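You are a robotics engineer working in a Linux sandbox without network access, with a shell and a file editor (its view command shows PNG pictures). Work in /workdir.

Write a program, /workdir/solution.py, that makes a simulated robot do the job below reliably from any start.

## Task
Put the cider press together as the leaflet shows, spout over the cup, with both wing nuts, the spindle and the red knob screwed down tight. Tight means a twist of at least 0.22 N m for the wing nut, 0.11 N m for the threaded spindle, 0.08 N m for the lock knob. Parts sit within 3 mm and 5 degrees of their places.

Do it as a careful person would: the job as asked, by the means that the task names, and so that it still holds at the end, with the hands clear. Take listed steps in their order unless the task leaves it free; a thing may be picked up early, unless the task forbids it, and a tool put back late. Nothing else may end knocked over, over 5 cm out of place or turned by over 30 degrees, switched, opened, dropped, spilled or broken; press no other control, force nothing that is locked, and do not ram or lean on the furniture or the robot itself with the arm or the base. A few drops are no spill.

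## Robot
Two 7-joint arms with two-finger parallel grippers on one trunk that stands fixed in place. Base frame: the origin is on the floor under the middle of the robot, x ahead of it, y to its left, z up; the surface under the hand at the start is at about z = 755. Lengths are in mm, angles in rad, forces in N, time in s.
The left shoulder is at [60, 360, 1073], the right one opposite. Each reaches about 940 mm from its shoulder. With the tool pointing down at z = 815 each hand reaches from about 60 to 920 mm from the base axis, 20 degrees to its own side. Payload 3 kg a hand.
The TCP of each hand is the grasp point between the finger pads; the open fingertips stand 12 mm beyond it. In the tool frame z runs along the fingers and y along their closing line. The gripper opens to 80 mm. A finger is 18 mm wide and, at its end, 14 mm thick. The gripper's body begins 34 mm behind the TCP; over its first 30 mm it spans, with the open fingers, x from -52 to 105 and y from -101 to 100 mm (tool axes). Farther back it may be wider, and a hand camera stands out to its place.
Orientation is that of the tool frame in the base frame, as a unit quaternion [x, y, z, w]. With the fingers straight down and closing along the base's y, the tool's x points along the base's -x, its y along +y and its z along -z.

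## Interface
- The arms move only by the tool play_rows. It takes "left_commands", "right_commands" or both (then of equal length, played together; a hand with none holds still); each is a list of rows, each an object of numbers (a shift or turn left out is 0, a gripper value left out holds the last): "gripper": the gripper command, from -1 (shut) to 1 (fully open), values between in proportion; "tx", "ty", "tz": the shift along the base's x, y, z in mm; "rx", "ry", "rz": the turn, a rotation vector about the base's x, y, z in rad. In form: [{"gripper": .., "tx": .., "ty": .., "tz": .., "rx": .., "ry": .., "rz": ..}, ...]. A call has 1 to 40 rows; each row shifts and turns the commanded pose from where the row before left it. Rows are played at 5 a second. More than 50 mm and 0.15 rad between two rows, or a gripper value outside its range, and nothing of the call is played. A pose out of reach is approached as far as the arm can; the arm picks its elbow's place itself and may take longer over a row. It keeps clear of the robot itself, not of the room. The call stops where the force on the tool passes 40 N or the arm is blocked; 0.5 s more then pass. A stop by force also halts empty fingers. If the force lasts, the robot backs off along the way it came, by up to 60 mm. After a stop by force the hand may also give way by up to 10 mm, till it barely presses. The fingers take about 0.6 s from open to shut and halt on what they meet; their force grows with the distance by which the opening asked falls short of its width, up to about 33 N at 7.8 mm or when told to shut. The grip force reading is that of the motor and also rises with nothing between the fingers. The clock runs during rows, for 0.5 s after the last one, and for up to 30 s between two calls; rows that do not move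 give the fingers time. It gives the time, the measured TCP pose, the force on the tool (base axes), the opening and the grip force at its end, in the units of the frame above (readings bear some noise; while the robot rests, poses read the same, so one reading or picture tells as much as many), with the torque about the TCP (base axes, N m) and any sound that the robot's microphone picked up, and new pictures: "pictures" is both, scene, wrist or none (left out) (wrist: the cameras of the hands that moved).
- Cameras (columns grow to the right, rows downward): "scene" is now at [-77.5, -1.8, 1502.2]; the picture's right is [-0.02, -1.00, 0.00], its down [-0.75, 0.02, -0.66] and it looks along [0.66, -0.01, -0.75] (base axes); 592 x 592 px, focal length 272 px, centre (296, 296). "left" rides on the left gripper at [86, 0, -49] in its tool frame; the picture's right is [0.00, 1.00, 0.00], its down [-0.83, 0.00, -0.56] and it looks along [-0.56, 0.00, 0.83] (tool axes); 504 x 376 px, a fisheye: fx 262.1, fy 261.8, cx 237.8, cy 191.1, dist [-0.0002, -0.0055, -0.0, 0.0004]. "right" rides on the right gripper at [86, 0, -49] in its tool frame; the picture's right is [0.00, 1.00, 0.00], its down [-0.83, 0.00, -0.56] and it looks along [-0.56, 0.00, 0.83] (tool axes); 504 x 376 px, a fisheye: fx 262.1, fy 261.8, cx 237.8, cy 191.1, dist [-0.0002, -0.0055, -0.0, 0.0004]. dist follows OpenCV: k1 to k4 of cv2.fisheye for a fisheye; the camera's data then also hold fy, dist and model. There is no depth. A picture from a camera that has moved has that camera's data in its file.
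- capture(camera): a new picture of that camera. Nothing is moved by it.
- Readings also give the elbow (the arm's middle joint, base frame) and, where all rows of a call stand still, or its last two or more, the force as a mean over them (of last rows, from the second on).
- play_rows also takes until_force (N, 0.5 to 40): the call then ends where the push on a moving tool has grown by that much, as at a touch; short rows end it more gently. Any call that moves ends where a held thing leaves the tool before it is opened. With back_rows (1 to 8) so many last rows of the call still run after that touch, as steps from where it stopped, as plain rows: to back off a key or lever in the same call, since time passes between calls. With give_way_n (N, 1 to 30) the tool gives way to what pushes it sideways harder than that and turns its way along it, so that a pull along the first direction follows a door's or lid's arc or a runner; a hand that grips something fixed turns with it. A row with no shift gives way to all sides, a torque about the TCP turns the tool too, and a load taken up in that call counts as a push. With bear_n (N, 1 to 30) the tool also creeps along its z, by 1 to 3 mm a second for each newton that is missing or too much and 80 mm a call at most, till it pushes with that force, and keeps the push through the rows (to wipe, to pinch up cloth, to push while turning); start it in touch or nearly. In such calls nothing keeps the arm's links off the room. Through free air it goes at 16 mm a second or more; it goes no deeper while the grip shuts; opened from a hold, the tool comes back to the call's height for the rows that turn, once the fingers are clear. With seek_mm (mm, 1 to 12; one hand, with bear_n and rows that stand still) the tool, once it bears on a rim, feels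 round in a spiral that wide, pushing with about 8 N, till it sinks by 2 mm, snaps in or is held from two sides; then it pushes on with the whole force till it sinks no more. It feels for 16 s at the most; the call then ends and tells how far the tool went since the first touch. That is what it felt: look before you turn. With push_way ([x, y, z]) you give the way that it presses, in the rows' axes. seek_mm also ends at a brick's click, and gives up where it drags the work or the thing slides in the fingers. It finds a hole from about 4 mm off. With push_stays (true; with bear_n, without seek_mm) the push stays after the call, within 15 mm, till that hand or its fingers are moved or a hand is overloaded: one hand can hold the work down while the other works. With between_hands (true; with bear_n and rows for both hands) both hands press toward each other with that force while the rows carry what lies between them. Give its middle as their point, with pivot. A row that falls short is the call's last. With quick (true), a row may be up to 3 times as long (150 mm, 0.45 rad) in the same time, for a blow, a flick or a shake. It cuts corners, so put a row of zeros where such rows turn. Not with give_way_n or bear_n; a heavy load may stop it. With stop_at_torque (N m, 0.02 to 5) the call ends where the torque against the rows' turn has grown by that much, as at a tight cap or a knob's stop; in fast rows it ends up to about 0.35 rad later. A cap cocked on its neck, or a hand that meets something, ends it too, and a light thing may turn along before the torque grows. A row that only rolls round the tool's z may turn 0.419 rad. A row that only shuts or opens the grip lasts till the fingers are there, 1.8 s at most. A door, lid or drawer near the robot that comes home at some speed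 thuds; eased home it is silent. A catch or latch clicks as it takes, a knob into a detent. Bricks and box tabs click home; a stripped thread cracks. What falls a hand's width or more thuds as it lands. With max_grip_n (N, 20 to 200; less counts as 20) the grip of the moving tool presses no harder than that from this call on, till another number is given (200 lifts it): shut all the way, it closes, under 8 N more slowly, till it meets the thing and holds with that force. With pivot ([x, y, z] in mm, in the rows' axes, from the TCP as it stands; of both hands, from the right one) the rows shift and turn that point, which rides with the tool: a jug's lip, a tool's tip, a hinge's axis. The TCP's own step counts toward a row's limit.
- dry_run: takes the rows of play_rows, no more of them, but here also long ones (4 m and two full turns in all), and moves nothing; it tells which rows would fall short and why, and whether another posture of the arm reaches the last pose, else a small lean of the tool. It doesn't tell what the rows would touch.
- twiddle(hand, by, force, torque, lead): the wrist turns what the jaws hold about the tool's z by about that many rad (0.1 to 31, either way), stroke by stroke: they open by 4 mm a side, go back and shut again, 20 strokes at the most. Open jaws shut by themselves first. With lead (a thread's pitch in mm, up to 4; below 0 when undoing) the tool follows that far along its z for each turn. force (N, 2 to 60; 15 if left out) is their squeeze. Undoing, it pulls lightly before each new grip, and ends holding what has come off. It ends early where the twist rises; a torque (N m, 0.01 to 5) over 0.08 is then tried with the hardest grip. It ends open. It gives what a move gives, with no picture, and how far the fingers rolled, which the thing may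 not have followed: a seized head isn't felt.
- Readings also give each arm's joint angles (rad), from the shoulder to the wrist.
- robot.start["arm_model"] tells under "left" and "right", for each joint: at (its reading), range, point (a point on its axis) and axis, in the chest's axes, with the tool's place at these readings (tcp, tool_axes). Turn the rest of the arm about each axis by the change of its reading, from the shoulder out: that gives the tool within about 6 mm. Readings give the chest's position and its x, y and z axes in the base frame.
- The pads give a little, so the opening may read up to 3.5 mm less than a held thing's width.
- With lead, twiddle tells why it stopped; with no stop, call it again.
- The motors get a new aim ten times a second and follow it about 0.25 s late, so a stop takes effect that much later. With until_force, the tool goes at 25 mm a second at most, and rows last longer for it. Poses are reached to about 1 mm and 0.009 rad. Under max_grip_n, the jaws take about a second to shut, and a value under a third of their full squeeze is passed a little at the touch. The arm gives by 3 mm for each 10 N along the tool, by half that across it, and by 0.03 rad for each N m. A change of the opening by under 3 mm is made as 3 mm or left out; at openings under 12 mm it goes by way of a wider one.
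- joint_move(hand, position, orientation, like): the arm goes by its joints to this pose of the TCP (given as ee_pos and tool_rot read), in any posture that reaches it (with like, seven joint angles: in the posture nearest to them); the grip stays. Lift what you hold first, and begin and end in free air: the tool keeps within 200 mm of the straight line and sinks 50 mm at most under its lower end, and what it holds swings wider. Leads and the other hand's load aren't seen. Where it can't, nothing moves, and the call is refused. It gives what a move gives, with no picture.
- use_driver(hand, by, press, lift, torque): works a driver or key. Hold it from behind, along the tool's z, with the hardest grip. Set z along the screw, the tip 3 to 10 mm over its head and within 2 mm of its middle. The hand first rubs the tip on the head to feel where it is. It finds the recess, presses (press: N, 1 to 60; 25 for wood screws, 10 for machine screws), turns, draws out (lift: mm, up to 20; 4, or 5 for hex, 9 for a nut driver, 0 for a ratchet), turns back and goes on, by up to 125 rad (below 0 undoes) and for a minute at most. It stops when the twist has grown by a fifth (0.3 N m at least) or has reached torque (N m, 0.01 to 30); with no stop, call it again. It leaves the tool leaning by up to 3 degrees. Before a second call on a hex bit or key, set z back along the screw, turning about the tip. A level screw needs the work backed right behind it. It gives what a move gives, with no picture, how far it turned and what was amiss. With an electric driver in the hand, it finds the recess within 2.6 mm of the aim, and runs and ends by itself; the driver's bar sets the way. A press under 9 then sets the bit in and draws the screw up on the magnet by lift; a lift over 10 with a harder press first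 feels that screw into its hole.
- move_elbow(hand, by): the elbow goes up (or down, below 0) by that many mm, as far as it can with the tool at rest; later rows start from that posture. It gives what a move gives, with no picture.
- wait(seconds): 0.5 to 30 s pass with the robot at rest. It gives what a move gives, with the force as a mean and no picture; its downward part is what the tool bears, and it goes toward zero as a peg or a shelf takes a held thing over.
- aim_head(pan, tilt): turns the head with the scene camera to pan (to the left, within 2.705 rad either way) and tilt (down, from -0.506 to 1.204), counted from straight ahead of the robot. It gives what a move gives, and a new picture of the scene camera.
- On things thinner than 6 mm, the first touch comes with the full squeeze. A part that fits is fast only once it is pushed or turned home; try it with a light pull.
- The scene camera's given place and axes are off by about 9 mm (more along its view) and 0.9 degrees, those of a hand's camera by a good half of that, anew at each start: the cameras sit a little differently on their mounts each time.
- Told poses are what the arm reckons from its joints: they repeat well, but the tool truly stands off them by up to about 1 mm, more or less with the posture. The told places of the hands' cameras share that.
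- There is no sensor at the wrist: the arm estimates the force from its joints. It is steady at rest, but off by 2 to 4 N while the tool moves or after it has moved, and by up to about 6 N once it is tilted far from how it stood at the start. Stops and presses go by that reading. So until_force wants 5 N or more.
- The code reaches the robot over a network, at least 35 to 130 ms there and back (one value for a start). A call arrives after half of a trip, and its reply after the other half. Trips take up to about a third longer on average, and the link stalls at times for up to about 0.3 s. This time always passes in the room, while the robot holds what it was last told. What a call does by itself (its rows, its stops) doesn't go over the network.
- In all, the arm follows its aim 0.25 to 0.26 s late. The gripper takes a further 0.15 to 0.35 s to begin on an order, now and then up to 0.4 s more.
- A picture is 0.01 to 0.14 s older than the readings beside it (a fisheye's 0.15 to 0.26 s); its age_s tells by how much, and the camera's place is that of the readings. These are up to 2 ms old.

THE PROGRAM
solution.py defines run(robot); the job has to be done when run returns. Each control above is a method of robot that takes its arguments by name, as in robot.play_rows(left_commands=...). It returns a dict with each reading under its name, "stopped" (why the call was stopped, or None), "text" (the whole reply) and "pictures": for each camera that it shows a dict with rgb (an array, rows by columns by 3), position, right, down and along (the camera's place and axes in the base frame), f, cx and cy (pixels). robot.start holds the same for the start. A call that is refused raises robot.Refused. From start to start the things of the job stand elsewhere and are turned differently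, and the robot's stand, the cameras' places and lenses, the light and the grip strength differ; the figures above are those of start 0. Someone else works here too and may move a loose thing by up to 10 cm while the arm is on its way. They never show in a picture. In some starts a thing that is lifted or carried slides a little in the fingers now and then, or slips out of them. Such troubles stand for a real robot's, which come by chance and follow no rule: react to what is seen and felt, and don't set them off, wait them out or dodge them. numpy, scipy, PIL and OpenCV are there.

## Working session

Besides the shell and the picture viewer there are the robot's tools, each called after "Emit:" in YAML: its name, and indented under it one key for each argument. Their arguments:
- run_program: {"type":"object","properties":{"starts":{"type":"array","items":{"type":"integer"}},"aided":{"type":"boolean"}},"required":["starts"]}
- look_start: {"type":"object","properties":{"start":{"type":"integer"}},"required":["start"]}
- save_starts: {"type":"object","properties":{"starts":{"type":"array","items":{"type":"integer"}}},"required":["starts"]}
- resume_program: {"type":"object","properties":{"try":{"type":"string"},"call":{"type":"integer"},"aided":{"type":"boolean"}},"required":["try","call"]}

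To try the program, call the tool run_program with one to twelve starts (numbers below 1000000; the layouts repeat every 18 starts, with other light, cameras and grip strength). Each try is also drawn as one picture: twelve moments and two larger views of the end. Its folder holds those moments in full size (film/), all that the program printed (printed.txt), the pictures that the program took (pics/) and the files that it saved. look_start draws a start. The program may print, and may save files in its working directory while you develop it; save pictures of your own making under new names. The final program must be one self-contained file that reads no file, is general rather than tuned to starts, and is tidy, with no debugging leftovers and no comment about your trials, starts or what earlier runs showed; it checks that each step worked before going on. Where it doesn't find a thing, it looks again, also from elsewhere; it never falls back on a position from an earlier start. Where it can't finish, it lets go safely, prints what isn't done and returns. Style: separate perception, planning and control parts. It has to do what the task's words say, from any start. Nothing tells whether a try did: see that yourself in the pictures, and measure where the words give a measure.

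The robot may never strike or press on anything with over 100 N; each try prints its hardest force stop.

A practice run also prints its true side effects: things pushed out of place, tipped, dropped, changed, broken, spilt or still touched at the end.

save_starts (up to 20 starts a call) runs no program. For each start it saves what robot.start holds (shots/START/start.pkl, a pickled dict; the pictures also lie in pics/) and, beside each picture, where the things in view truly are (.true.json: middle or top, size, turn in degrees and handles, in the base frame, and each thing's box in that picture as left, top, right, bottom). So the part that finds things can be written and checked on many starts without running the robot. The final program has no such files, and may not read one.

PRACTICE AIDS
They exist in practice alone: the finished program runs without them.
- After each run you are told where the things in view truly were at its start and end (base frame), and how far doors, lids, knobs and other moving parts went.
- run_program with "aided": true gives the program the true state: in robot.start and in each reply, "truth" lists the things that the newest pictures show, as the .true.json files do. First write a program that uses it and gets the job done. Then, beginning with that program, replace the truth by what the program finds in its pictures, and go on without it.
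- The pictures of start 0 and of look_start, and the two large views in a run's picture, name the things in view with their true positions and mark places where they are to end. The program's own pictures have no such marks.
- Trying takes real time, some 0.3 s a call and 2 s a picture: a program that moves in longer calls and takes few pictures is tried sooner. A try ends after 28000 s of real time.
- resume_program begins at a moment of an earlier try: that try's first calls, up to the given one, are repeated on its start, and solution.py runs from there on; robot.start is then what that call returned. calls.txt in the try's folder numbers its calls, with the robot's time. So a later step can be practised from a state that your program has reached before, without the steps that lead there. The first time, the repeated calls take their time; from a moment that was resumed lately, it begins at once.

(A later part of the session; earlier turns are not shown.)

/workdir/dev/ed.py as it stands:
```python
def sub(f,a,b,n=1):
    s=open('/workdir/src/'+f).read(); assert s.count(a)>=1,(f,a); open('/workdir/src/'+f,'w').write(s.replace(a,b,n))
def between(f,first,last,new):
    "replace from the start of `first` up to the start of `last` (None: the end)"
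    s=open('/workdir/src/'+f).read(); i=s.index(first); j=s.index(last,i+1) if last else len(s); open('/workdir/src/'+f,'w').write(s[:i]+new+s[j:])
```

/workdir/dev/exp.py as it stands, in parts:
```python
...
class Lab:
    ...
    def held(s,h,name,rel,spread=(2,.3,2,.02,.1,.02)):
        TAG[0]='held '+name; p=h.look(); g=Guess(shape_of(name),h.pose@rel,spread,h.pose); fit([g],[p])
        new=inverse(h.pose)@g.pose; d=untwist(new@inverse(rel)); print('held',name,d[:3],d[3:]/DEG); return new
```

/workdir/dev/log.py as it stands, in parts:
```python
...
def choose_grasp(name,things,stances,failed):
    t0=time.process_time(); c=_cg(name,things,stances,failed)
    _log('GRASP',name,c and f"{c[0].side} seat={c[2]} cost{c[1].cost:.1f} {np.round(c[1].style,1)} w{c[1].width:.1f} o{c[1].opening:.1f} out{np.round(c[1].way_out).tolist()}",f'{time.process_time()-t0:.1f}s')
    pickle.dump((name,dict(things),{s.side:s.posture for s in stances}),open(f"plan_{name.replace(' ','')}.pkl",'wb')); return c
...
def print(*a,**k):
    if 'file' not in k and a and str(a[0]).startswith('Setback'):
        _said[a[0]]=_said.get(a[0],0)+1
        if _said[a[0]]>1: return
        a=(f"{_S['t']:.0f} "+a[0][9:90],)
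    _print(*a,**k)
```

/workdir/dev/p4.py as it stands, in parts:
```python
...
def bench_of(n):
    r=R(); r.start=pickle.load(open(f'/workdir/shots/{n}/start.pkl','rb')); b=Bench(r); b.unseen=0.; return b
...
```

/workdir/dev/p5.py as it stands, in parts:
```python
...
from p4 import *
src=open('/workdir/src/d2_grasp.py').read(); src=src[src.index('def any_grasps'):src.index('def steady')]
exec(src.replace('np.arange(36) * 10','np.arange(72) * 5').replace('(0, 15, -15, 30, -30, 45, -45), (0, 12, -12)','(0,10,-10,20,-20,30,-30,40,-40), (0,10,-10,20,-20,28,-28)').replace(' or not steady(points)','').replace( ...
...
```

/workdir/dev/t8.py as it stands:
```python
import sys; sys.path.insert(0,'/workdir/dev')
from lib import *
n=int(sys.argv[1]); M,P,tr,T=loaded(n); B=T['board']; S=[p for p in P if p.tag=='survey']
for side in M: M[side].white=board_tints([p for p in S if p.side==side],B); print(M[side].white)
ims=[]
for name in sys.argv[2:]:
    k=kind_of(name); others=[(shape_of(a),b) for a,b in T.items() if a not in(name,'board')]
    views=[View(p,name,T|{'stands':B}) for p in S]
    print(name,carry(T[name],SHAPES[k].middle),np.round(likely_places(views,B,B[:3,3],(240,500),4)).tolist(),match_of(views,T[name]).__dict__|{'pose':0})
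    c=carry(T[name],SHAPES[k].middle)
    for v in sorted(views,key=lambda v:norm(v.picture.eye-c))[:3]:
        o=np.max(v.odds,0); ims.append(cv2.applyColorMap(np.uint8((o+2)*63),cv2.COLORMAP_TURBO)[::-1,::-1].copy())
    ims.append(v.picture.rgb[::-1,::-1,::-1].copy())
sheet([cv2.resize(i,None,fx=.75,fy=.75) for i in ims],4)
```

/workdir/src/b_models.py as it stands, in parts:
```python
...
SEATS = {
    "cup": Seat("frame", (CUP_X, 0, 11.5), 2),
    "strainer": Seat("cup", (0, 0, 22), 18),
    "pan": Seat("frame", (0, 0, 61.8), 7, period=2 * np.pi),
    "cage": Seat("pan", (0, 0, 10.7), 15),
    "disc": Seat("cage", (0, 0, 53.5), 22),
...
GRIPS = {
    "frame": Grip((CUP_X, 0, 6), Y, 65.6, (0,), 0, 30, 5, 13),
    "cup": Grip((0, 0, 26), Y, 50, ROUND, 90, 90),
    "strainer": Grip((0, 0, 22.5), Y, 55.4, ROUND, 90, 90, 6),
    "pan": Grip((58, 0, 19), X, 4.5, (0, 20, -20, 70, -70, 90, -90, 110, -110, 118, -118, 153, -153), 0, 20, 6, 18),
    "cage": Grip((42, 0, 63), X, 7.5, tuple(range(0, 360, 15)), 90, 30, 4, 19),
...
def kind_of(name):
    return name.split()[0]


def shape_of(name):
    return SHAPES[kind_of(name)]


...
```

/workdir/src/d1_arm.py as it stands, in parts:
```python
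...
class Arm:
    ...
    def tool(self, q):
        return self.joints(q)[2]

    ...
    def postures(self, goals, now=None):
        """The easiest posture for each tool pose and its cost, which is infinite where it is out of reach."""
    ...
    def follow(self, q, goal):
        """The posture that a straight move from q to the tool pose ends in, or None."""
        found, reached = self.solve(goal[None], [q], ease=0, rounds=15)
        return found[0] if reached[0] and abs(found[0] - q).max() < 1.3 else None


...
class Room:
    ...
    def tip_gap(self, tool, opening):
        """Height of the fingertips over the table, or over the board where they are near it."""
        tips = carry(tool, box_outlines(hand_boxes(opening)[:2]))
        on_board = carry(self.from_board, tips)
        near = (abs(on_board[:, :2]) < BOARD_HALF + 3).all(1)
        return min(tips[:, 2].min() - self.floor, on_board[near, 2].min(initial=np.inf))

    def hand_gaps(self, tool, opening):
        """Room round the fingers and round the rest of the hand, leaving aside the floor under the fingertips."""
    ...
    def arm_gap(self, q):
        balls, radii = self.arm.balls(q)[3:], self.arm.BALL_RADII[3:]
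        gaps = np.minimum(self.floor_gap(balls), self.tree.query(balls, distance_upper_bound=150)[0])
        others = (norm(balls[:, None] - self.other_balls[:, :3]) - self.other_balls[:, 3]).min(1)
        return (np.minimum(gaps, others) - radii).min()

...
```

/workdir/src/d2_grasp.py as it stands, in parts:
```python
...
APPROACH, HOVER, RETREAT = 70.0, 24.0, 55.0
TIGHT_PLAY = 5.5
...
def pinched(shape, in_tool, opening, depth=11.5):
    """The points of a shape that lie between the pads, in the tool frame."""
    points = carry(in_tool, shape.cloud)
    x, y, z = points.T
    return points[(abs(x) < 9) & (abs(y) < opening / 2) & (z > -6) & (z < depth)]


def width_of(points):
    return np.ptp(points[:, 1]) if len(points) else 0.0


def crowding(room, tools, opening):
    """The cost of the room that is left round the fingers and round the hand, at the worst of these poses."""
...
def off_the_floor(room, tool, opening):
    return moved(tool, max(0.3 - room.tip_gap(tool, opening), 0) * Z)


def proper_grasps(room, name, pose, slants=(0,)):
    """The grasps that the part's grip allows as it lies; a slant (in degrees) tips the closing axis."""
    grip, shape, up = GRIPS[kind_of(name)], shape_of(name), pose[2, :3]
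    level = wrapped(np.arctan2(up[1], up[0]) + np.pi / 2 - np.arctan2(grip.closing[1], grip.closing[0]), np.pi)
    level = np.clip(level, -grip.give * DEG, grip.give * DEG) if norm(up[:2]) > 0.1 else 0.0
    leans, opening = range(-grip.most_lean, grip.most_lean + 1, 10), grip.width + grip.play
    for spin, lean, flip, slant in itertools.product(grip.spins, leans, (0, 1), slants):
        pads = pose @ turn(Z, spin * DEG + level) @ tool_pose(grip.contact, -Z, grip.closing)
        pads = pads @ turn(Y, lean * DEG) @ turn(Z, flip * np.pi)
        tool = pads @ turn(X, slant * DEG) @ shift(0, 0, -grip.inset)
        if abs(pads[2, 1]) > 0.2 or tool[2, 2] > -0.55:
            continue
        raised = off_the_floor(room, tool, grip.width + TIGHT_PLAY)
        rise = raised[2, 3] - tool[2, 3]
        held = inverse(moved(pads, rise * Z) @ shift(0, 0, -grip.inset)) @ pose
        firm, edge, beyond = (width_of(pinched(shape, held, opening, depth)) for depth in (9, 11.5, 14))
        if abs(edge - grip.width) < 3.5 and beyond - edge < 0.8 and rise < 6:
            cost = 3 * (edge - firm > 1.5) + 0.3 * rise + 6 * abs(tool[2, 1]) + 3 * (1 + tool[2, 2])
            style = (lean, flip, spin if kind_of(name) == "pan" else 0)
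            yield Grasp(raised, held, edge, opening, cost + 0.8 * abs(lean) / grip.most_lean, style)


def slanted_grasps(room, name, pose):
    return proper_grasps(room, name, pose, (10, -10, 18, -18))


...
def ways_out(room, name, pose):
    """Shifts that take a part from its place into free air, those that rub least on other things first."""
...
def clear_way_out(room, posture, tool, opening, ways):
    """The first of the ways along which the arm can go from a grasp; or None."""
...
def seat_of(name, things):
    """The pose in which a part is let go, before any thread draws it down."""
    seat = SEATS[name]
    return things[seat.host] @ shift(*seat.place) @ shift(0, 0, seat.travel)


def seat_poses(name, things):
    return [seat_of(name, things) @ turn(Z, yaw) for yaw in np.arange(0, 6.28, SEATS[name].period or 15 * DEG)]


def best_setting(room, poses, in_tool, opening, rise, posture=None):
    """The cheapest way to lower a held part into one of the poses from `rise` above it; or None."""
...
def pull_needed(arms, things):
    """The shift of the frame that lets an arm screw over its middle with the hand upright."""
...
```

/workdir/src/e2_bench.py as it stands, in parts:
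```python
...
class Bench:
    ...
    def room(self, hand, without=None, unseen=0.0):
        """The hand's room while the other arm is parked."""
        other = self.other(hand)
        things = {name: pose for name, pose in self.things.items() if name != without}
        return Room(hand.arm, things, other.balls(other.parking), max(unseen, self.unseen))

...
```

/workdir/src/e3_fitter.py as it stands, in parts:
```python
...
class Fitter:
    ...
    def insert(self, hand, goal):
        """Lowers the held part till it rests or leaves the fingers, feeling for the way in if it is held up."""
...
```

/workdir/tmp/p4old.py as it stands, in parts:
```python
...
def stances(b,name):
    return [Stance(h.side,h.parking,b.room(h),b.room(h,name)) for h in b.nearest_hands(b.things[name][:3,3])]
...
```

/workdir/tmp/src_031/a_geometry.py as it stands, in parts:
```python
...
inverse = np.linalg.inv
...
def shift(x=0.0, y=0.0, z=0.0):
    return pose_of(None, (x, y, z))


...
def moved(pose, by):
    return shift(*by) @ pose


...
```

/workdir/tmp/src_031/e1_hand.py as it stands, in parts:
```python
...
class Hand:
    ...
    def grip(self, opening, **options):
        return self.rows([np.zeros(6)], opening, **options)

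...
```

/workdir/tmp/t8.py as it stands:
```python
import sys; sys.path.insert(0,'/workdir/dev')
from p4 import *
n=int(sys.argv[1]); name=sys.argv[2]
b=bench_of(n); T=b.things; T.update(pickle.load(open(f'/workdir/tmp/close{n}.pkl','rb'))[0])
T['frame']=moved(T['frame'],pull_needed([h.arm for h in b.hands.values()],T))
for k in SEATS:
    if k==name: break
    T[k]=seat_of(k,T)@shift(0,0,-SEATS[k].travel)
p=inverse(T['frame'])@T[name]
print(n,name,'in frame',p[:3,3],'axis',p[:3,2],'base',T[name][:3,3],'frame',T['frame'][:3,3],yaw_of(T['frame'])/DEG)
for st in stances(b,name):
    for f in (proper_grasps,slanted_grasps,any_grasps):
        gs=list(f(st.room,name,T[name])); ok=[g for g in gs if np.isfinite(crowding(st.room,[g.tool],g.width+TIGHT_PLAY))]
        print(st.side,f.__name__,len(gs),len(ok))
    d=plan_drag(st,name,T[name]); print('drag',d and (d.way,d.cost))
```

```bash
cd /workdir; cat >> tmp/t8.py <<'E'
if len(sys.argv)>3:
  for st in stances(b,name):
    gs=list(proper_grasps(st.room,name,T[name]))+list(slanted_grasps(st.room,name,T[name]))
    P,C=st.room.arm.postures([g.tool@shift(0,0,-APPROACH) for g in gs],st.posture)
    for g,q,c in zip(gs,P,C):
        cr=crowding(st.room,[g.tool],g.width+TIGHT_PLAY)
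        if np.isfinite(cr) or abs(g.tool[2,1])<.05: print(st.side,g.style,'z',g.tool[:3,2],'crowd %.1f'%cr,st.room.hand_gaps(g.tool,g.width+TIGHT_PLAY),'reach %.1f'%c,np.isfinite(c) and st.room.arm.follow(q,g.tool) is not None)
    break
E
python3 tmp/t8.py 5 beam 1 & python3 tmp/p4old.py 5 6; wait; ls shots/5; cat shots/5/pics/*scene*.true.json | head -c 2500
```

```text
5 beam in frame [ 112.43 -289.54    6.42] axis [0. 0. 1.] base [ 871.71 -241.17  772.55] frame [759.55  48.47 766.14] -0.05280988647062755
right proper_grasps 18 10
right slanted_grasps 72 6
right any_grasps 164 66
drag None
left proper_grasps 18 10
left slanted_grasps 72 6
left any_grasps 164 66
drag None
right (-40, 0, 0) z [-0.   -0.64 -0.77] crowd inf (np.float64(2.75), np.float64(-19.183408737182617)) reach inf False
right (-40, 1, 0) z [-0.   -0.64 -0.77] crowd inf (np.float64(2.75), np.float64(-5.377717971801758)) reach inf False
right (-30, 0, 0) z [-0.   -0.5  -0.87] crowd inf (np.float64(2.75), np.float64(-13.668310165405273)) reach inf False
right (-30, 1, 0) z [-0.   -0.5  -0.87] crowd 4.6 (np.float64(2.75), np.float64(7.169717788696289)) reach inf False
right (-20, 0, 0) z [-0.   -0.34 -0.94] crowd inf (np.float64(2.75), np.float64(-5.832832336425781)) reach inf False
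right (-20, 1, 0) z [-0.   -0.34 -0.94] crowd 3.2 (np.float64(2.75), np.float64(14.88265609741211)) reach inf False
right (-10, 0, 0) z [-0.   -0.17 -0.98] crowd 3.5 (np.float64(2.75), np.float64(11.973737716674805)) reach inf False
right (-10, 1, 0) z [-0.   -0.17 -0.98] crowd 3.0 (np.float64(2.75), np.float64(16.53034782409668)) reach inf False
right (0, 0, 0) z [ 0. -0. -1.] crowd 2.9 (np.float64(2.75), np.float64(18.799999237060547)) reach inf False
right (0, 1, 0) z [ 0. -0. -1.] crowd 2.9 (np.float64(2.75), np.float64(18.799999237060547)) reach inf False
right (10, 0, 0) z [ 0.    0.17 -0.98] crowd 3.0 (np.float64(2.75), np.float64(16.53034782409668)) reach inf False
right (10, 1, 0) z [ 0.    0.17 -0.98] crowd 3.5 (np.float64(2.75), np.float64(11.95561695098877)) reach inf False
right (20, 0, 0) z [ 0.    0.34 -0.94] crowd 3.2 (np.float64(2.75), np.float64(14.88265609741211)) reach inf False
right (20, 1, 0) z [ 0.    0.34 -0.94] crowd inf (np.float64(2.75), np.float64(-6.014656066894531)) reach inf False
right (30, 0, 0) z [ 0.    0.5  -0.87] crowd 4.6 (np.float64(2.75), np.float64(7.167295932769775)) reach inf False
right (30, 1, 0) z [ 0.    0.5  -0.87] crowd inf (np.float64(2.75), np.float64(-13.681053161621094)) reach inf False
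right (40, 0, 0) z [ 0.    0.64 -0.77] crowd inf (np.float64(2.75), np.float64(-3.7851524353027344)) reach inf False
right (40, 1, 0) z [ 0.    0.64 -0.77] crowd inf (np.float64(2.75), np.float64(-19.20116424560547)) reach inf False
right (-10, 0, 0) z [-0.17 -0.17 -0.97] crowd 6.5 (np.float64(1.098663330078125), np.float64(10.135589599609375)) reach inf False
right (-10, 1, 0) z [-0.17 -0.17 -0.97] crowd 5.8 (np.float64(1.098663330078125), np.float64(15.775346755981445)) reach inf False
right (0, 0, 0) z [-0.17  0.   -0.98] crowd 5.5 (np.float64(1.162759780883789), np.float64(16.53034782409668)) reach inf False
right (0, 0, 0) z [ 0.17 -0.   -0.98] crowd 6.0 (np.float64(1.1225318908691406), np.float64(13.212663650512695)) reach 2.9 True
right (0, 1, 0) z [ 0.17 -0.   -0.98] crowd 6.0 (np.float64(1.1225318908691406), np.float64(13.212663650512695)) reach 2.4 True
right (0, 1, 0) z [-0.17  0.   -0.98] crowd 5.5 (np.float64(1.162759780883789), np.float64(16.53034782409668)) reach inf False
5 beam:r slant 15|spindle:r way 11 19s
6 nut 1:r RELAYany 9|spindle:r RELAYany 15 40s
pics
start.pkl
{"time_s": 0.0, "things": [{"name": "enamel juice cup", "centre": [654.0, 198.0, 787.0], "size": [50.0, 50.0, 40.0], "yaw": -78.0, "tilt": 0, "foot_top_z": [767.0, 807.0], "box": [242, 260, 256, 276]}, {"name": "cup strainer", "centre": [680.0, 285.0, 783.0], "size": [56.0, 56.0, 26.0], "yaw": -90.0, "tilt": 0, "foot_top_z": [770.0, 796.0], "box": [219, 256, 234, 268]}, {"name": "spouted pan", "centre": [812.0, 240.0, 786.0], "size": [120.0, 148.0, 26.0], "yaw": -90.0, "tilt": 0, "foot_top_z": [773.0, 799.0], "box": [229, 228, 259, 254]}, {"name": "slatted cage", "centre": [866.0, 376.0, 804.0], "size": [92.0, 92.0, 75.0], "yaw": -69.0, "tilt": 0, "foot_top_z": [767.0, 842.0], "box": [199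, 215, 225, 243]}, {"name": "pressing disc", "centre": [685.0, 419.0, 786.0], "size": [74.0, 74.0, 38.0], "yaw": 88.0, "tilt": 0, "foot_top_z": [767.0, 805.0], "box": [183, 256, 203, 272]}, {"name": "cross beam", "centre": [870.0, -240.0, 790.0], "size": [244.0, 36.0, 30.0], "yaw": -90.0, "tilt": 0, "foot_top_z": [775.0, 805.0], "box": [330, 227, 391, 238]}, {"name": "hand wheel", "centre": [770.0, -285.0, 785.0], "size": [96.0, 96.0, 12.0], "yaw": -90.0, "tilt": 0, "foot_top_z": [779.0, 791.0], "box": [362, 241, 387, 258]}, {"name": "wing nut", "centre": [649.0, -134.0, 775.0], "size": [41.0, 17.0, 21.0], "yaw": -101.0, "tilt": 90, "foot_top_z": [767.0, 784.0], "box": [333, 269, 344, 275]}, {"name": "wing nut", "centre": [581.0, -233.0, 763.0], "size": [41.0, 17.0, 21.0], "yaw": -100.0, "tilt": 90, "foot_top_z": [755.0, 772.0], "box": [362, 284, 373, 291]}, {"name": "threaded spindle", "centre": [765.0, -153.0, 782.0], "size": [26.0, 26.0, 100.0], "yaw": -162.0, "tilt": 94, "foot_top_z": [766.0, 799.0], "box": [335, 241, 347, 259]}, {"name": "lock knob", "centre": [670.0, -260.0, 782.0], "size": [30.0, 30.0, 30.0], "yaw": -90.0, "tilt": 0, "foot_top_z": [767.0, 797.0], "box": [368, 262, 377, 271]}, {"name": "press frame", "centre": [768.0, 30.0, 877.0], "size": [244.0, 180.0, 221.0], "yaw": -90.0, "tilt": 0, "foot_top_z": [767.0, 988.0], "box": [265, 197, 325, 268]}, {"name": "cider making board", "centre": [765.0, 30.0, 793.0], "size": [800.0, 270.0, 76.0], "yaw": -90.0, "tilt": 0, "foot_top_z": [755.0, 831.0], "box": [187, 232, 403, 280]}]}
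```

```bash
cd /workdir; cat > tmp/t9.py <<'E'
import sys; sys.path.insert(0,'/workdir/dev')
from p4 import *
n=5; name='beam'
b=bench_of(n); T=b.things; T.update(pickle.load(open(f'/workdir/tmp/close{n}.pkl','rb'))[0])
T['frame']=moved(T['frame'],pull_needed([h.arm for h in b.hands.values()],T))
for k in SEATS:
    if k==name: break
    T[k]=seat_of(k,T)@shift(0,0,-SEATS[k].travel)
st=stances(b,name)[0]; room=st.room; arm=room.arm
ways=ways_out(st.emptied,name,T[name])
gs=list(slanted_grasps(st.room,name,T[name]))
P,C=st.room.arm.postures([g.tool@shift(0,0,-APPROACH) for g in gs],st.posture)
for g,q,c in zip(gs,P,C):
    if np.isfinite(c):
        passed=[g.tool @ shift(0, 0, -back) for back in (0, 9, 20, 45, APPROACH)]
        down=arm.follow(q,g.tool)
        s=best_setting(st.emptied,seat_poses(name,T),g.held,g.opening,55)
        print(g.style,g.tool[:3,2],'%.1f'%c,[np.round(room.hand_gaps(p,g.opening),1).tolist() for p in passed],[np.round(room.hand_gaps(p,g.width+TIGHT_PLAY)[0],1) for p in passed],down is not None and clear_way_out(st.emptied,down,g.tool,g.width,ways),s and s.cost)
E
python3 tmp/t9.py; cat src/d1_arm.py
```

```text
(-40, 0, 0) [ 0.31 -0.61 -0.73] 4.2 [[3.7, -20.2], [4.1, -13.7], [4.4, -10.3], [19.1, 1.9], [17.6, -7.1]] [np.float64(-0.6), np.float64(-0.5), np.float64(2.5), np.float64(15.8), np.float64(18.5)] None None
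(-40, 1, 0) [ 0.31 -0.61 -0.73] 2.9 [[3.7, -6.5], [4.1, -3.2], [4.4, -2.8], [19.1, 2.2], [17.6, -7.1]] [np.float64(-0.6), np.float64(-0.5), np.float64(2.5), np.float64(15.8), np.float64(18.5)] [array([ 0.  ,  0.  , 67.21])] 2.4107656523993066
(-30, 0, 0) [ 0.31 -0.48 -0.82] 3.6 [[3.8, -14.0], [4.9, -11.4], [7.5, -4.3], [21.3, 16.1], [31.5, 22.6]] [np.float64(-0.6), np.float64(0.2), np.float64(3.8), np.float64(18.7), np.float64(32.3)] [array([ 0.  ,  0.  , 67.21])] None
(-30, 1, 0) [ 0.31 -0.48 -0.82] 2.6 [[3.8, 4.1], [4.9, 7.8], [7.5, 10.9], [21.3, 16.1], [31.5, 22.6]] [np.float64(-0.6), np.float64(0.2), np.float64(3.8), np.float64(18.7), np.float64(32.3)] [array([ 0.  ,  0.  , 67.21])] 1.7623084561132338
(-20, 0, 0) [ 0.17 -0.34 -0.93] 3.7 [[5.5, -6.6], [5.5, 0.1], [5.5, 9.6], [21.0, 30.9], [45.1, 39.7]] [np.float64(0.9), np.float64(0.9), np.float64(1.2), np.float64(18.7), np.float64(47.1)] False None
(-20, 0, 0) [ 0.31 -0.33 -0.89] 3.2 [[4.0, -3.5], [5.8, 3.3], [7.9, 12.9], [23.7, 26.6], [43.8, 35.6]] [np.float64(-0.3), np.float64(1.2), np.float64(3.5), np.float64(21.6), np.float64(44.7)] [array([ 0.  ,  0.  , 67.21])] None
(-20, 1, 0) [ 0.17 -0.34 -0.93] 2.9 [[5.5, 14.7], [5.5, 21.5], [5.5, 23.2], [21.0, 30.9], [45.1, 39.7]] [np.float64(0.9), np.float64(0.9), np.float64(1.2), np.float64(18.7), np.float64(47.1)] False 1.951314673963331
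(-20, 1, 0) [ 0.31 -0.33 -0.89] 2.4 [[4.0, 4.0], [5.8, 12.7], [7.9, 23.1], [23.7, 27.8], [43.8, 37.6]] [np.float64(-0.3), np.float64(1.2), np.float64(3.5), np.float64(21.6), np.float64(44.7)] [array([ 0.  ,  0.  , 67.21])] 1.949794855236315
(-10, 0, 0) [ 0.17 -0.17 -0.97] 3.2 [[5.7, 10.2], [5.7, 19.1], [6.3, 29.7], [21.2, 42.4], [56.6, 54.1]] [np.float64(1.0), np.float64(1.0), np.float64(2.7), np.float64(18.2), np.float64(58.3)] [array([ 0.  ,  0.  , 67.21])] None
(-10, 0, 0) [ 0.31 -0.17 -0.94] 3.0 [[4.0, 3.0], [6.0, 11.7], [7.5, 21.9], [24.1, 32.5], [54.5, 47.2]] [np.float64(0.0), np.float64(1.2), np.float64(3.1), np.float64(21.3), np.float64(55.5)] [array([ 0.  ,  0.  , 67.21])] None
(-10, 1, 0) [ 0.17 -0.17 -0.97] 2.6 [[5.7, 13.6], [5.7, 22.5], [6.3, 33.5], [21.2, 43.0], [56.6, 54.1]] [np.float64(1.0), np.float64(1.0), np.float64(2.7), np.float64(18.2), np.float64(58.3)] [array([ 0.  ,  0.  , 67.21])] None
(-10, 1, 0) [ 0.31 -0.17 -0.94] 2.3 [[4.0, 3.0], [6.0, 11.7], [7.5, 21.9], [24.1, 39.8], [54.5, 51.1]] [np.float64(0.0), np.float64(1.2), np.float64(3.1), np.float64(21.3), np.float64(55.5)] [array([ 0.  ,  0.  , 67.21])] None
(0, 0, 0) [ 0.17 -0.   -0.98] 2.9 [[5.9, 13.2], [5.9, 22.1], [6.8, 32.9], [21.0, 51.6], [60.0, 60.0]] [np.float64(1.1), np.float64(1.1), np.float64(3.0), np.float64(18.1), np.float64(60.0)] [array([ 0.  ,  0.  , 67.21])] None
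(0, 0, 0) [ 0.31 -0.   -0.95] 2.7 [[4.6, 0.9], [5.9, 9.5], [6.8, 20.0], [23.4, 42.4], [60.0, 60.0]] [np.float64(-0.2), np.float64(1.1), np.float64(2.1), np.float64(20.4), np.float64(60.0)] [array([ 0.  ,  0.  , 67.21])] None
(0, 1, 0) [ 0.17 -0.   -0.98] 2.4 [[5.9, 13.2], [5.9, 22.1], [6.8, 32.9], [21.0, 55.3], [60.0, 60.0]] [np.float64(1.1), np.float64(1.1), np.float64(3.0), np.float64(18.1), np.float64(60.0)] [array([ 0.  ,  0.  , 67.21])] None
(0, 1, 0) [ 0.31 -0.   -0.95] 2.2 [[4.6, 0.9], [5.9, 9.5], [6.8, 20.0], [23.4, 43.7], [60.0, 60.0]] [np.float64(-0.2), np.float64(1.1), np.float64(2.1), np.float64(20.4), np.float64(60.0)] [array([ 0.  ,  0.  , 67.21])] None
(10, 0, 0) [ 0.17  0.17 -0.97] 2.7 [[5.7, 12.6], [5.7, 19.9], [6.1, 29.5], [21.2, 53.2], [60.0, 60.0]] [np.float64(0.9), np.float64(0.9), np.float64(2.5), np.float64(18.2), np.float64(60.0)] [array([ 0.  ,  0.  , 67.21])] None
(10, 0, 0) [ 0.31  0.16 -0.94] 2.6 [[3.5, 1.4], [5.9, 9.9], [7.5, 20.1], [24.1, 42.7], [60.0, 60.0]] [np.float64(-0.3), np.float64(1.2), np.float64(3.1), np.float64(21.3), np.float64(60.0)] [array([ 0.  ,  0.  , 67.21])] None
(10, 1, 0) [ 0.17  0.17 -0.97] 2.4 [[5.7, 9.4], [5.7, 18.3], [6.1, 29.3], [21.2, 53.2], [60.0, 60.0]] [np.float64(0.9), np.float64(0.9), np.float64(2.5), np.float64(18.2), np.float64(60.0)] [array([ 0.  ,  0.  , 67.21])] None
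(10, 1, 0) [ 0.31  0.16 -0.94] 2.2 [[3.5, 1.4], [5.9, 9.9], [7.5, 20.1], [24.1, 42.7], [60.0, 60.0]] [np.float64(-0.3), np.float64(1.2), np.float64(3.1), np.float64(21.3), np.float64(60.0)] [array([ 0.  ,  0.  , 67.21])] None
(20, 0, 0) [ 0.17  0.34 -0.93] 2.7 [[5.6, 8.9], [5.6, 14.8], [6.0, 24.2], [20.8, 47.0], [60.0, 60.0]] [np.float64(0.9), np.float64(0.9), np.float64(2.1), np.float64(18.7), np.float64(60.0)] [array([ 0.  ,  0.  , 67.21])] 1.951315821433985
(20, 0, 0) [ 0.31  0.33 -0.89] 2.5 [[3.7, 1.3], [5.8, 9.6], [7.9, 16.3], [22.9, 37.3], [52.9, 59.3]] [np.float64(-0.8), np.float64(1.0), np.float64(3.5), np.float64(21.4), np.float64(54.0)] [array([ 0.  ,  0.  , 67.21])] 1.9498045643793755
(20, 1, 0) [ 0.17  0.34 -0.93] 2.4 [[5.6, -6.7], [5.6, 0.3], [6.0, 9.6], [20.8, 33.6], [60.0, 58.4]] [np.float64(0.9), np.float64(0.9), np.float64(2.1), np.float64(18.7), np.float64(60.0)] [array([ 0.  ,  0.  , 67.21])] None
(20, 1, 0) [ 0.31  0.33 -0.89] 2.3 [[3.7, -4.1], [5.8, 3.6], [7.9, 12.9], [22.9, 36.8], [52.9, 59.3]] [np.float64(-0.8), np.float64(1.0), np.float64(3.5), np.float64(21.4), np.float64(54.0)] [array([ 0.  ,  0.  , 67.21])] None
(30, 0, 0) [ 0.17  0.49 -0.85] 2.7 [[5.6, 5.0], [5.6, 9.2], [5.8, 18.2], [18.7, 39.5], [40.8, 60.0]] [np.float64(0.8), np.float64(0.8), np.float64(1.5), np.float64(16.1), np.float64(42.6)] [array([ 0.  ,  0.  , 67.21])] 1.8564160430689554
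(30, 0, 0) [ 0.31  0.48 -0.82] 2.5 [[3.7, 0.7], [5.5, 6.9], [7.0, 10.8], [19.9, 30.3], [36.1, 50.8]] [np.float64(-0.7), np.float64(0.7), np.float64(3.8), np.float64(18.8), np.float64(37.8)] [array([ 0.  ,  0.  , 67.21])] 1.7623180429631993
(30, 1, 0) [ 0.17  0.49 -0.85] 2.5 [[5.6, -13.4], [5.6, -13.3], [5.8, -7.9], [18.7, 15.3], [40.8, 40.3]] [np.float64(0.8), np.float64(0.8), np.float64(1.5), np.float64(16.1), np.float64(42.6)] [array([ 0.  ,  0.  , 67.21])] None
(30, 1, 0) [ 0.31  0.48 -0.82] 2.4 [[3.7, -14.9], [5.5, -12.4], [7.0, -4.6], [19.9, 18.3], [36.1, 43.3]] [np.float64(-0.7), np.float64(0.7), np.float64(3.8), np.float64(18.8), np.float64(37.8)] [array([ 0.  ,  0.  , 67.21])] None
(40, 0, 0) [ 0.17  0.63 -0.75] 2.7 [[5.4, -4.0], [4.3, 0.9], [4.3, 9.6], [14.9, 28.4], [31.2, 47.8]] [np.float64(0.8), np.float64(-0.0), np.float64(-0.0), np.float64(13.3), np.float64(31.6)] [array([ 0.  ,  0.  , 67.21])] 2.794275956394277
(40, 0, 0) [ 0.31  0.61 -0.73] 2.6 [[3.5, -2.1], [3.6, 3.1], [3.6, 4.8], [16.1, 22.2], [27.9, 39.8]] [np.float64(-0.5), np.float64(0.3), np.float64(2.2), np.float64(16.3), np.float64(29.6)] [array([ 0.  ,  0.  , 67.21])] 2.410855987597525
(40, 1, 0) [ 0.17  0.63 -0.75] 2.6 [[5.4, -21.0], [4.3, -14.2], [4.3, -14.1], [14.9, -1.0], [31.2, 24.0]] [np.float64(0.8), np.float64(-0.0), np.float64(-0.0), np.float64(13.3), np.float64(31.6)] None None
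(40, 1, 0) [ 0.31  0.61 -0.73] 2.5 [[3.5, -20.3], [3.6, -13.7], [3.6, -10.3], [16.1, 1.9], [27.9, 26.9]] [np.float64(-0.5), np.float64(0.3), np.float64(2.2), np.float64(16.3), np.float64(29.6)] None None


# ======================================================================================
# Planning: the arms' kinematics, room to move, and paths
# ======================================================================================

class Arm:
    """Kinematics of one arm. All methods take any number of postures at once."""

    EASY = np.array([0.1, 0.0, 0.0, 1.9, 0.0, 1.3, -0.8])
    PULL = np.array([0.10, 0.05, 0.25, 0.0, 0.15, 0.03, 0.03])
    BALL_RADII = np.array([75, 70, 70, 72, 72, 70, 68, 68, 68, 58, 58, 53, 45], float)

    def __init__(self, start, side):
        model = start["arm_model"][side]
        chest = pose_of(Rotation.from_matrix(np.array(start["chest axes"]).T).as_matrix(), start["chest position"])
        self.at = np.array(model["at"])
        self.points = carry(chest, model["point"])
        self.axes = unit(np.array(model["axis"]) @ chest[:3, :3].T)
        self.tool_at = chest @ pose_of(Rotation.from_matrix(np.array(model["tool_axes"]).T).as_matrix(), model["tcp"])
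        self.low, self.high = np.array(model["range"]).T + [[0.08], [-0.08]]
        self.low[3], self.low[5] = 0.68, -0.25  # short of a straight elbow and of a folded wrist
        self.skews = np.array([np.cross(np.eye(3), a) for a in self.axes])
        self.shoulder = self.points[0]
        self.shunned = []  # postures to which no path was found
        self.clockwise = np.sign(self.axes[6] @ self.tool_at[:3, 2])  # the last joint's sense when it screws down
        self.stroke_end = (self.high if self.clockwise > 0 else self.low)[6] - 0.7 * self.clockwise

    def links(self, q):
        """How each link has moved from where the model gives it."""
        change = (np.asarray(q) - self.at)[..., None, None]
        steps = np.zeros(change.shape[:-2] + (4, 4))
        steps[..., :3, :3] = np.eye(3) + np.sin(change) * self.skews + (1 - np.cos(change)) * (self.skews @ self.skews)
        steps[..., :3, 3] = self.points - np.einsum("...ij,...j->...i", steps[..., :3, :3], self.points)
        steps[..., 3, 3] = 1
        for k in range(1, 7):
            steps[..., k, :, :] = steps[..., k - 1, :, :] @ steps[..., k, :, :]
        return steps

    def joints(self, q):
        """A point on each joint's axis, the axes, and the tool's pose."""
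        links = self.links(q)
        turned = links[..., :3, :3]
        return (np.einsum("...ij,...j->...i", turned, self.points) + links[..., :3, 3],
                np.einsum("...ij,...j->...i", turned, self.axes), links[..., 6, :, :] @ self.tool_at)

    def tool(self, q):
        return self.joints(q)[2]

    def balls(self, q):
        """Middles of the balls that cover the arm from the shoulder to the wrist."""
        points, axes, tool = self.joints(q)
        shoulder, upper, elbow, wrist, last = (points[..., k, :] for k in (1, 2, 3, 5, 6))
        pin = axes[..., 5, :]
        along = unit(wrist - elbow)
        forearm = axes[..., 4, :] * np.sign((axes[..., 4, :] * along).sum(-1, keepdims=True))
        return np.stack([shoulder, (2 * shoulder + upper) / 3, (shoulder + 2 * upper) / 3, upper, elbow,
                         wrist - 330 * forearm, wrist - 230 * forearm, wrist - 115 * forearm, wrist,
                         wrist + 65 * pin, wrist - 65 * pin, last, last - 40 * tool[..., :3, 2]], -2)

    def strain(self, q):
        """How awkward a posture is: near a joint's limit or far from the easy one."""
        limits = np.exp((self.low - q) / 0.2) + np.exp((q - self.high) / 0.2)
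        return (self.PULL * (q - self.EASY) ** 2 + limits).sum(-1)

    def solve(self, goals, seeds, ease=1.0, rounds=45):
        """Postures that reach the tool poses, from these seeds, and whether each does."""
        q = np.array(seeds, float)
        for k in range(rounds):
            points, axes, tool = self.joints(q)
            miss = np.c_[(goals[:, :3, 3] - tool[:, :3, 3]) / 300,
                         Rotation.from_matrix(goals[:, :3, :3] @ tool[:, :3, :3].transpose(0, 2, 1)).as_rotvec()]
            slopes = np.concatenate([np.cross(axes, tool[:, None, :3, 3] - points) / 300, axes], -1)
            low, high = np.exp((self.low - q) / 0.2), np.exp((q - self.high) / 0.2)
            relax = -ease * (k < rounds - 6) * (2 * self.PULL * (q - self.EASY) + (high - low) / 0.2)
            give = 1 / (1 + 12 * (low + high))
            relax *= 0.6 * give
            weighed = slopes * give[..., None]
            lack = miss - np.einsum("nj,njk->nk", relax, slopes)
            pull = np.linalg.solve(slopes.transpose(0, 2, 1) @ weighed + 2e-4 * np.eye(6), lack[..., None])
            step = relax + (weighed @ pull)[..., 0]
            q = np.clip(q + step / np.maximum(1, abs(step).max(1, keepdims=True) / 0.4), self.low, self.high)
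        return q, norm(miss) < 0.003

    def effort(self, first, last):
        """About how many seconds a move between postures takes."""
        way = norm(self.tool(first)[..., :3, 3] - self.tool(last)[..., :3, 3])
        return way / 200 + norm((last - first) * (1, 1, 1, 1, 1, 1, 0.6))

    def postures(self, goals, now=None):
        """The easiest posture for each tool pose and its cost, which is infinite where it is out of reach."""
        goals = np.asarray(goals).reshape(-1, 4, 4)
        best, strains = np.tile(self.EASY, (len(goals), 1)), np.full(len(goals), np.inf)
        near = np.flatnonzero(norm(goals[:, :3, 3] - 207 * goals[:, :3, 2] - self.shoulder) < 805)
        if len(near):
            seeds = self.EASY + [(0, 0, 0, 0, bend, 0, roll) for bend, roll in
                                 ((0, -1.6), (0, 1.6), (1.3, -1.4), (1.3, 1.4), (-1.3, -1.4), (-1.3, 1.4))]
            q, reached = self.solve(np.repeat(goals[near], len(seeds), 0), np.tile(seeds, (len(near), 1)))
            strain = self.strain(q) + (0 if now is None else 0.4 * self.effort(now, q))
            strain += sum(30 * (abs(q - posture).max(1) < 0.3) for posture in self.shunned)
            strain = np.where(reached, strain, np.inf).reshape(len(near), -1)
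            pick = strain.argmin(1)
            best[near], strains[near] = q.reshape(len(near), -1, 7)[np.arange(len(near)), pick], strain.min(1)
        return best, strains

    def follow(self, q, goal):
        """The posture that a straight move from q to the tool pose ends in, or None."""
        found, reached = self.solve(goal[None], [q], ease=0, rounds=15)
        return found[0] if reached[0] and abs(found[0] - q).max() < 1.3 else None


def box_distances(points, boxes):
    """Distance of each box (rows) from each point (columns); negative inside."""
    low, high = boxes.astype(np.float32).transpose(1, 2, 0)[..., None]
    points = np.ascontiguousarray(points.T, np.float32)[:, None]
    beyond = np.maximum(low - points, points - high)
    return np.sqrt((np.maximum(beyond, 0) ** 2).sum(0)) + np.minimum(beyond.max(0), 0)


UNIT_OUTLINE = np.array([p for p in itertools.product(np.linspace(0, 1, 4), repeat=3)
                         if sum(v in (0, 1) for v in p) >= 2])


def box_outlines(boxes):
    """Points along the edges of each box."""
    return (boxes[:, None, 0] + UNIT_OUTLINE * (boxes[:, 1] - boxes[:, 0])[:, None]).reshape(-1, 3)


class Room:
    """What an arm has to keep clear of: table, board, the things on them, the leaflet and the robot itself."""

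    FAR = 60.0
    LEAFLET = np.array([[(255, -20, -50), (600, 470, 90)], [(280, -20, -50), (600, 470, 180)],
                        [(305, -20, -50), (600, 470, 265)]], float)

    def __init__(self, arm, things, other_balls, unseen=0.0):
        """`unseen` is the height over the table up to which there may be things that are not listed."""
        self.arm, self.other_balls = arm, other_balls
        self.floor = things["board"][2, 3] - BOARD_THICK + unseen
        self.from_board = inverse(things["board"])
        self.blocks = np.r_[[[(*-BOARD_HALF, -50), (*BOARD_HALF, 0)]], self.LEAFLET]
        clouds = [carry(pose, shape_of(name).cloud) for name, pose in things.items() if name != "board"]
        self.cloud = np.concatenate(clouds + [[(0, 0, 0)]])
        self.tree, self.squares = cKDTree(self.cloud), (self.cloud ** 2).sum(1)
        self.own_balls = np.array([[*(arm.shoulder - drop * Z), 95] for drop in (0, 100, 200, 290)])

    def floor_gap(self, points):
        """Distance of each point from the table, the board, and the space behind it where the leaflet stands."""
        return np.minimum(points[:, 2] - self.floor, box_distances(carry(self.from_board, points), self.blocks).min(0))

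    def tip_gap(self, tool, opening):
        """Height of the fingertips over the table, or over the board where they are near it."""
        tips = carry(tool, box_outlines(hand_boxes(opening)[:2]))
        on_board = carry(self.from_board, tips)
        near = (abs(on_board[:, :2]) < BOARD_HALF + 3).all(1)
        return min(tips[:, 2].min() - self.floor, on_board[near, 2].min(initial=np.inf))

    def hand_gaps(self, tool, opening):
        """Room round the fingers and round the rest of the hand, leaving aside the floor under the fingertips."""
        boxes = hand_boxes(opening)
        gaps = np.minimum(self.floor_gap(carry(tool, box_outlines(boxes))).reshape(len(boxes), -1).min(1), self.FAR)
        gaps[:2] = self.FAR
        middle = carry(tool, (0, 0, -60))
        local = carry(inverse(tool), self.cloud[self.squares - 2 * self.cloud @ middle < 165 ** 2 - middle @ middle])
        local = local[local[:, 2] < 35]
        if len(local):
            gaps = np.minimum(gaps, box_distances(local, boxes).min(1))
        balls = np.r_[self.other_balls, self.own_balls]
        others = box_distances(carry(inverse(tool), balls[:, :3]), boxes).min(0) - balls[:, 3]
        return gaps[:4].min(), min(gaps[4:].min(), others.min())

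    def arm_gap(self, q):
        balls, radii = self.arm.balls(q)[3:], self.arm.BALL_RADII[3:]
        gaps = np.minimum(self.floor_gap(balls), self.tree.query(balls, distance_upper_bound=150)[0])
        others = (norm(balls[:, None] - self.other_balls[:, :3]) - self.other_balls[:, 3]).min(1)
        return (np.minimum(gaps, others) - radii).min()

    def load_gap(self, shape, pose):
        points = carry(pose, shape.cloud[::3])
        return min(self.floor_gap(points).min(), self.tree.query(points, distance_upper_bound=40)[0].min())

    def gap(self, q, opening, load=None):
        """The least room round the arm, its hand and the (shape, pose in the hand) that it carries."""
        tool = self.arm.tool(q)
        gap = min(*self.hand_gaps(tool, opening), self.tip_gap(tool, opening), self.arm_gap(q))
        return min(gap, self.load_gap(load[0], tool @ load[1])) if load else gap


def plan_path(room, first, last, opening, load=None):
    """Postures to pass on the way from one to another, with straight joint moves between them; or None."""
    ends = np.array([first, last])
    path = search_path(room, ends, detours(room, ends), opening, load, 22)
    if path is None:
        exits = [way_to_free_air(room, q, opening, load) for q in ends]
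        vias = np.concatenate([*exits, detours(room, ends), detours(room, np.array([way[-1] for way in exits]))])
        path = search_path(room, ends, vias, opening, load, 13) or search_path(room, ends, vias, opening, load, 6)
    return path


def search_path(room, ends, vias, opening, load, clearance):
    """The quickest path by way of some of the vias that keeps the clearance, but for near its ends; or None."""
    arm = room.arm
    end_tools, end_gaps = arm.tool(ends), np.array([room.gap(q, opening, load) for q in ends])

    def clear(a, b):
        count = int(abs(b - a).max() / 0.04 + norm(arm.tool(a)[:3, 3] - arm.tool(b)[:3, 3]) / 25) + 2
        steps = a + np.random.default_rng(0).permutation(np.linspace(0, 1, count + 1))[:, None] * (b - a)
        places = arm.tool(steps)[:, :3, 3]
        if places[:, 2].min() < arm.tool(np.array([a, b]))[:, 2, 3].min() - 40:
            return False
        away = norm(places[:, None] - end_tools[:, :3, 3])
        needed = np.minimum((end_gaps - 1.5 + 0.12 * away).min(1), clearance)
        return all(room.gap(q, opening, load) >= need for q, need in zip(steps, needed))

    nodes = np.r_[ends, vias]
    costs = arm.effort(nodes[:, None], nodes) + 1.0
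    checked = set()
    for _ in range(6 * len(nodes)):
        before = dijkstra(costs, indices=0, return_predecessors=True)[1]
        if before[1] < 0:
            return None
        chain = [1]
        while chain[0]:
            chain.insert(0, before[chain[0]])
        for a, b in zip(chain, chain[1:]):
            if (a, b) not in checked and not clear(nodes[a], nodes[b]):
                costs[a, b] = np.inf
                if b > 1 and room.gap(nodes[b], opening, load) < end_gaps.min():
                    costs[:, b] = np.inf
                break
            checked.add((a, b))
        else:
            return list(nodes[chain[1:]])
    return None


def detours(room, ends):
    """Postures above and behind the two ends of a path and its middle."""
    arm = room.arm
    seeds, goals = [], []
    for q in (*ends, ends.mean(0)):
        tool = arm.tool(q)
        inward = unit((arm.shoulder - tool[:3, 3]) * (1, 1, 0))
        heights = room.floor + np.array([110, 200, 290, 360, 440])
        for rise in heights[heights > tool[2, 3] + 25][:4] - tool[2, 3]:
            goals += [moved(tool, rise * Z + back * inward) for back in (0, 90)]
        goals.append(moved(tool, -100 * tool[:3, 2]))
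        seeds += [q] * (len(goals) - len(seeds))
    found, reached = arm.solve(np.array(goals), seeds, ease=0, rounds=15)
    upright = [np.r_[q[0], -0.3, 0, 1.9, 0, 1.6, q[6]] for q in ends]
    return np.r_[found[reached], upright]


def way_to_free_air(room, q, opening, load):
    """Postures, a short step apart, that lead upward from one by way of the most room."""
    steps = 30 * unit(np.array([step for step in itertools.product((-1, 0, 1), (-1, 0, 1), (0, 1)) if any(step)]))
    way = [q]
    for _ in range(8):
        tools = np.array([moved(room.arm.tool(way[-1]), step) for step in steps])
        found, reached = room.arm.solve(tools, [way[-1]] * len(steps), ease=0, rounds=15)
        gaps = [min(room.gap(q, opening, load), room.gap((q + way[-1]) / 2, opening, load) + 5) for q in found]
        way.append(found[np.argmax(gaps + 0.2 * steps[:, 2] - 100 * ~reached)])
    return way[1:]


DOWN = pose_of(np.diag([-1.0, 1.0, -1.0]))


def plan_view(room, posture, target, distance, opening, earlier=(), bodies=(), load=None):
    """A posture whose camera looks at the target points from another side than the earlier eyes did; or None."""
    middle = target.mean(0)
    tools = []
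    for azimuth, lean, stretch in itertools.product(np.arange(12) * 30 * DEG, (-22 * DEG, 0), (1, 1.3)):
        tool = turn(Z, azimuth) @ turn(Y, -lean) @ DOWN
        camera = tool @ CAMERA_ON_TOOL
        tools.append((moved(tool, middle - stretch * distance * camera[:3, 2] - camera[:3, 3]), stretch))
    tools, stretches = map(np.array, zip(*tools))
    postures, strains = room.arm.postures(tools, posture)
    eyes = (tools @ CAMERA_ON_TOOL)[:, :3, 3]
    costs = strains + 5 * (stretches - 1)
    for eye in earlier:
        apart = np.arccos(np.clip(unit(eyes - middle) @ unit(eye - middle), -1, 1))
        costs += 12 * np.maximum(1 - apart / (38 * DEG), 0)
    options = [k for k in np.argsort(costs) if np.isfinite(costs[k])]
    options = list(itertools.islice((k for k in options if room.gap(postures[k], opening, load) > 20), 10))
    options.sort(key=lambda k: costs[k] + 15 * hidden(target, eyes[k], bodies).mean())
    return postures[options[0]] if options else None
```

```bash
cd /workdir; cat >> tmp/t9.py <<'E'
print('---')
for g,q,c in zip(gs,P,C):
    if np.isfinite(c) and g.style[:2] in((20,0),(-20,1),(30,0),(-30,1)):
        down=arm.follow(q,g.tool); passed=[g.tool @ shift(0, 0, -back) for back in (0, 9, 20, 45, APPROACH)]
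        print(g.style,g.tool[:3,2],room.arm_gap(q),down is not None and room.arm_gap(down),crowding(room,passed,g.opening),room.tip_gap(g.tool,g.opening),room.tip_gap(g.tool,g.width+TIGHT_PLAY))
E
python3 tmp/t9.py | sed -n '/---/,$p'
```

```text
---
(-30, 1, 0) [ 0.31 -0.48 -0.82] 38.76214099557792 10.251770974262548 inf -0.9715567009047845 0.29999997921572685
(-20, 1, 0) [ 0.17 -0.34 -0.93] 26.281034803157496 False inf -0.47543777686371413 0.2999999973891363
(-20, 1, 0) [ 0.31 -0.33 -0.89] 59.76864162856205 23.595904946195034 inf -1.0796686790429249 0.29999997922800503
(20, 0, 0) [ 0.17  0.34 -0.93] 124.45433044433594 28.449813445284093 inf -0.47539148476289483 0.2999999973866352
(20, 0, 0) [ 0.31  0.33 -0.89] 123.07777404785156 31.664744000214284 inf -1.0795862995644256 0.2999999792266408
(30, 0, 0) [ 0.17  0.49 -0.85] 85.13570990450222 24.786410547196624 inf -0.41461794990539147 0.2999999959529305
(30, 0, 0) [ 0.31  0.48 -0.82] 88.02472692811426 26.913124776618716 inf -0.9714362701604387 0.2999999792170911
```

```bash
cd /workdir; cat > tmp/t10.py <<'E'
import sys; sys.path.insert(0,'/workdir/dev'); sys.path.insert(0,'/workdir/tmp')
from p4old import *
n=int(sys.argv[1]); name=sys.argv[2]
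b=bench_of(n); T=b.things; T.update(pickle.load(open(f'/workdir/tmp/close{n}.pkl','rb'))[0])
T['frame']=moved(T['frame'],pull_needed([h.arm for h in b.hands.values()],T))
for k in SEATS:
    if k==name: break
    T[k]=seat_of(k,T)@shift(0,0,-SEATS[k].travel)
st,g,ok=choose_grasp(name,T,stances(b,name),[])
sh=shape_of(name)
print(n,g.style,g.width,g.opening,g.cost,'tcp in part',inverse(g.held)[:3,3],'axis in tool',g.held[:3,2],[width_of(pinched(sh,shift(*by)@g.held,g.opening,10)) for by in (0*X,4*X,-4*X,1.5*Z)])
E
python3 tmp/t10.py 14 spindle & python3 tmp/t10.py 6 spindle; wait; python3 - <<'E'
import json,glob
for n in (6,14):
    d=json.load(open(glob.glob(f'/workdir/shots/{n}/pics/*scene*.true.json')[0]))
    for t in d['things']:
        if any(k in t['name'] for k in('spindle','nut','frame','knob','wheel')): print(n,t['name'],t['centre'],t['yaw'],t['tilt'])
E
```

```text
14 (np.float64(5.030993749381823), np.float64(32.41898478762097), 30, 0) 26.1608904597159 37.1608904597159 13.051660034014624 tcp in part [-3.93  2.9  88.21] axis in tool [-0.88  0.17 -0.45] [np.float64(24.895035278534245), np.float64(10.93288478761999), np.float64(26.212804063656797), np.float64(20.15257896505152)]
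6 (np.float64(3.4296383288527394), np.float64(44.88782509055212), 15, 0) 13.668836372505275 24.668836372505275 15.39832437732758 tcp in part [-10.09  -3.99  -0.14] axis in tool [ 0.77 -0.64  0.08] [np.float64(14.088986760017526), np.float64(9.95634150543933), np.float64(17.12379690724144), np.float64(13.624509557792852)]
6 hand wheel [720.0, -435.0, 785.0] -90.0 0
6 wing nut [593.0, -265.0, 775.0] -70.0 90
6 wing nut [687.0, -274.0, 775.0] 101.0 90
6 threaded spindle [727.0, -278.0, 778.0] -173.0 83
6 lock knob [557.0, -174.0, 770.0] -174.0 0
6 press frame [718.0, -120.0, 877.0] -90.0 0
14 hand wheel [670.0, -385.0, 785.0] -90.0 0
14 wing nut [537.0, -263.0, 774.0] 37.0 123
14 wing nut [599.0, -234.0, 775.0] 114.0 90
14 threaded spindle [717.0, -235.0, 781.0] -142.0 93
14 lock knob [511.0, -400.0, 770.0] -92.0 0
14 press frame [668.0, -70.0, 877.0] -90.0 0
```

```bash
cd /workdir; tail -2 runs/031_start13/printed.txt; tail -3 runs/030_start11/printed.txt; python3 - <<'E'
import sys; sys.path.insert(0,'dev')
from ed import *
f='src/d2_grasp.py'
sub(f,'''def proper_grasps(room, name, pose, slants=(0,)):
    """The grasps that the part's grip allows as it lies; a slant (in degrees) tips the closing axis."""''','''def proper_grasps(room, name, pose, slants=(0,), play=TIGHT_PLAY):
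    """The grasps that the part's grip allows as it lies; a slant (in degrees) tips the closing axis."""''')
sub(f,'''raised = off_the_floor(room, tool, grip.width + TIGHT_PLAY)
        rise''','''raised = off_the_floor(room, tool, grip.width + play)
        rise''')
sub(f,'''    return proper_grasps(room, name, pose, (10, -10, 18, -18))''','''    for play in (TIGHT_PLAY, GRIPS[kind_of(name)].play):
        yield from proper_grasps(room, name, pose, (10, -10, 18, -18), play)''')
E
python3 dev/p4.py 5 & python3 dev/p4.py 0; wait; python3 -m pyflakes --version
```

```text
The press is put together.
sim 1628 real 3093 cpu 279
state /runs/028_start11/state_0431.pkl 3.5
The press is put together.
sim 1159 real 799 cpu 29
5 beam:NONE|spindle:r way 11 18s
0 nut 1:l slant 12|nut 2:r RELAYany 6|spindle:l slant 10 25sTraceback (most recent call last):
  File "<stdin>", line 4, in <module>
  File "/workdir/dev/ed.py", line 2, in sub
    s=open('/workdir/src/'+f).read(); assert s.count(a)>=1,(f,a); open('/workdir/src/'+f,'w').write(s.replace(a,b,n))
      ~~~~^^^^^^^^^^^^^^^^^^^
FileNotFoundError: [Errno 2] No such file or directory: '/workdir/src/src/d2_grasp.py'
python3.13: No module named pyflakes
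```

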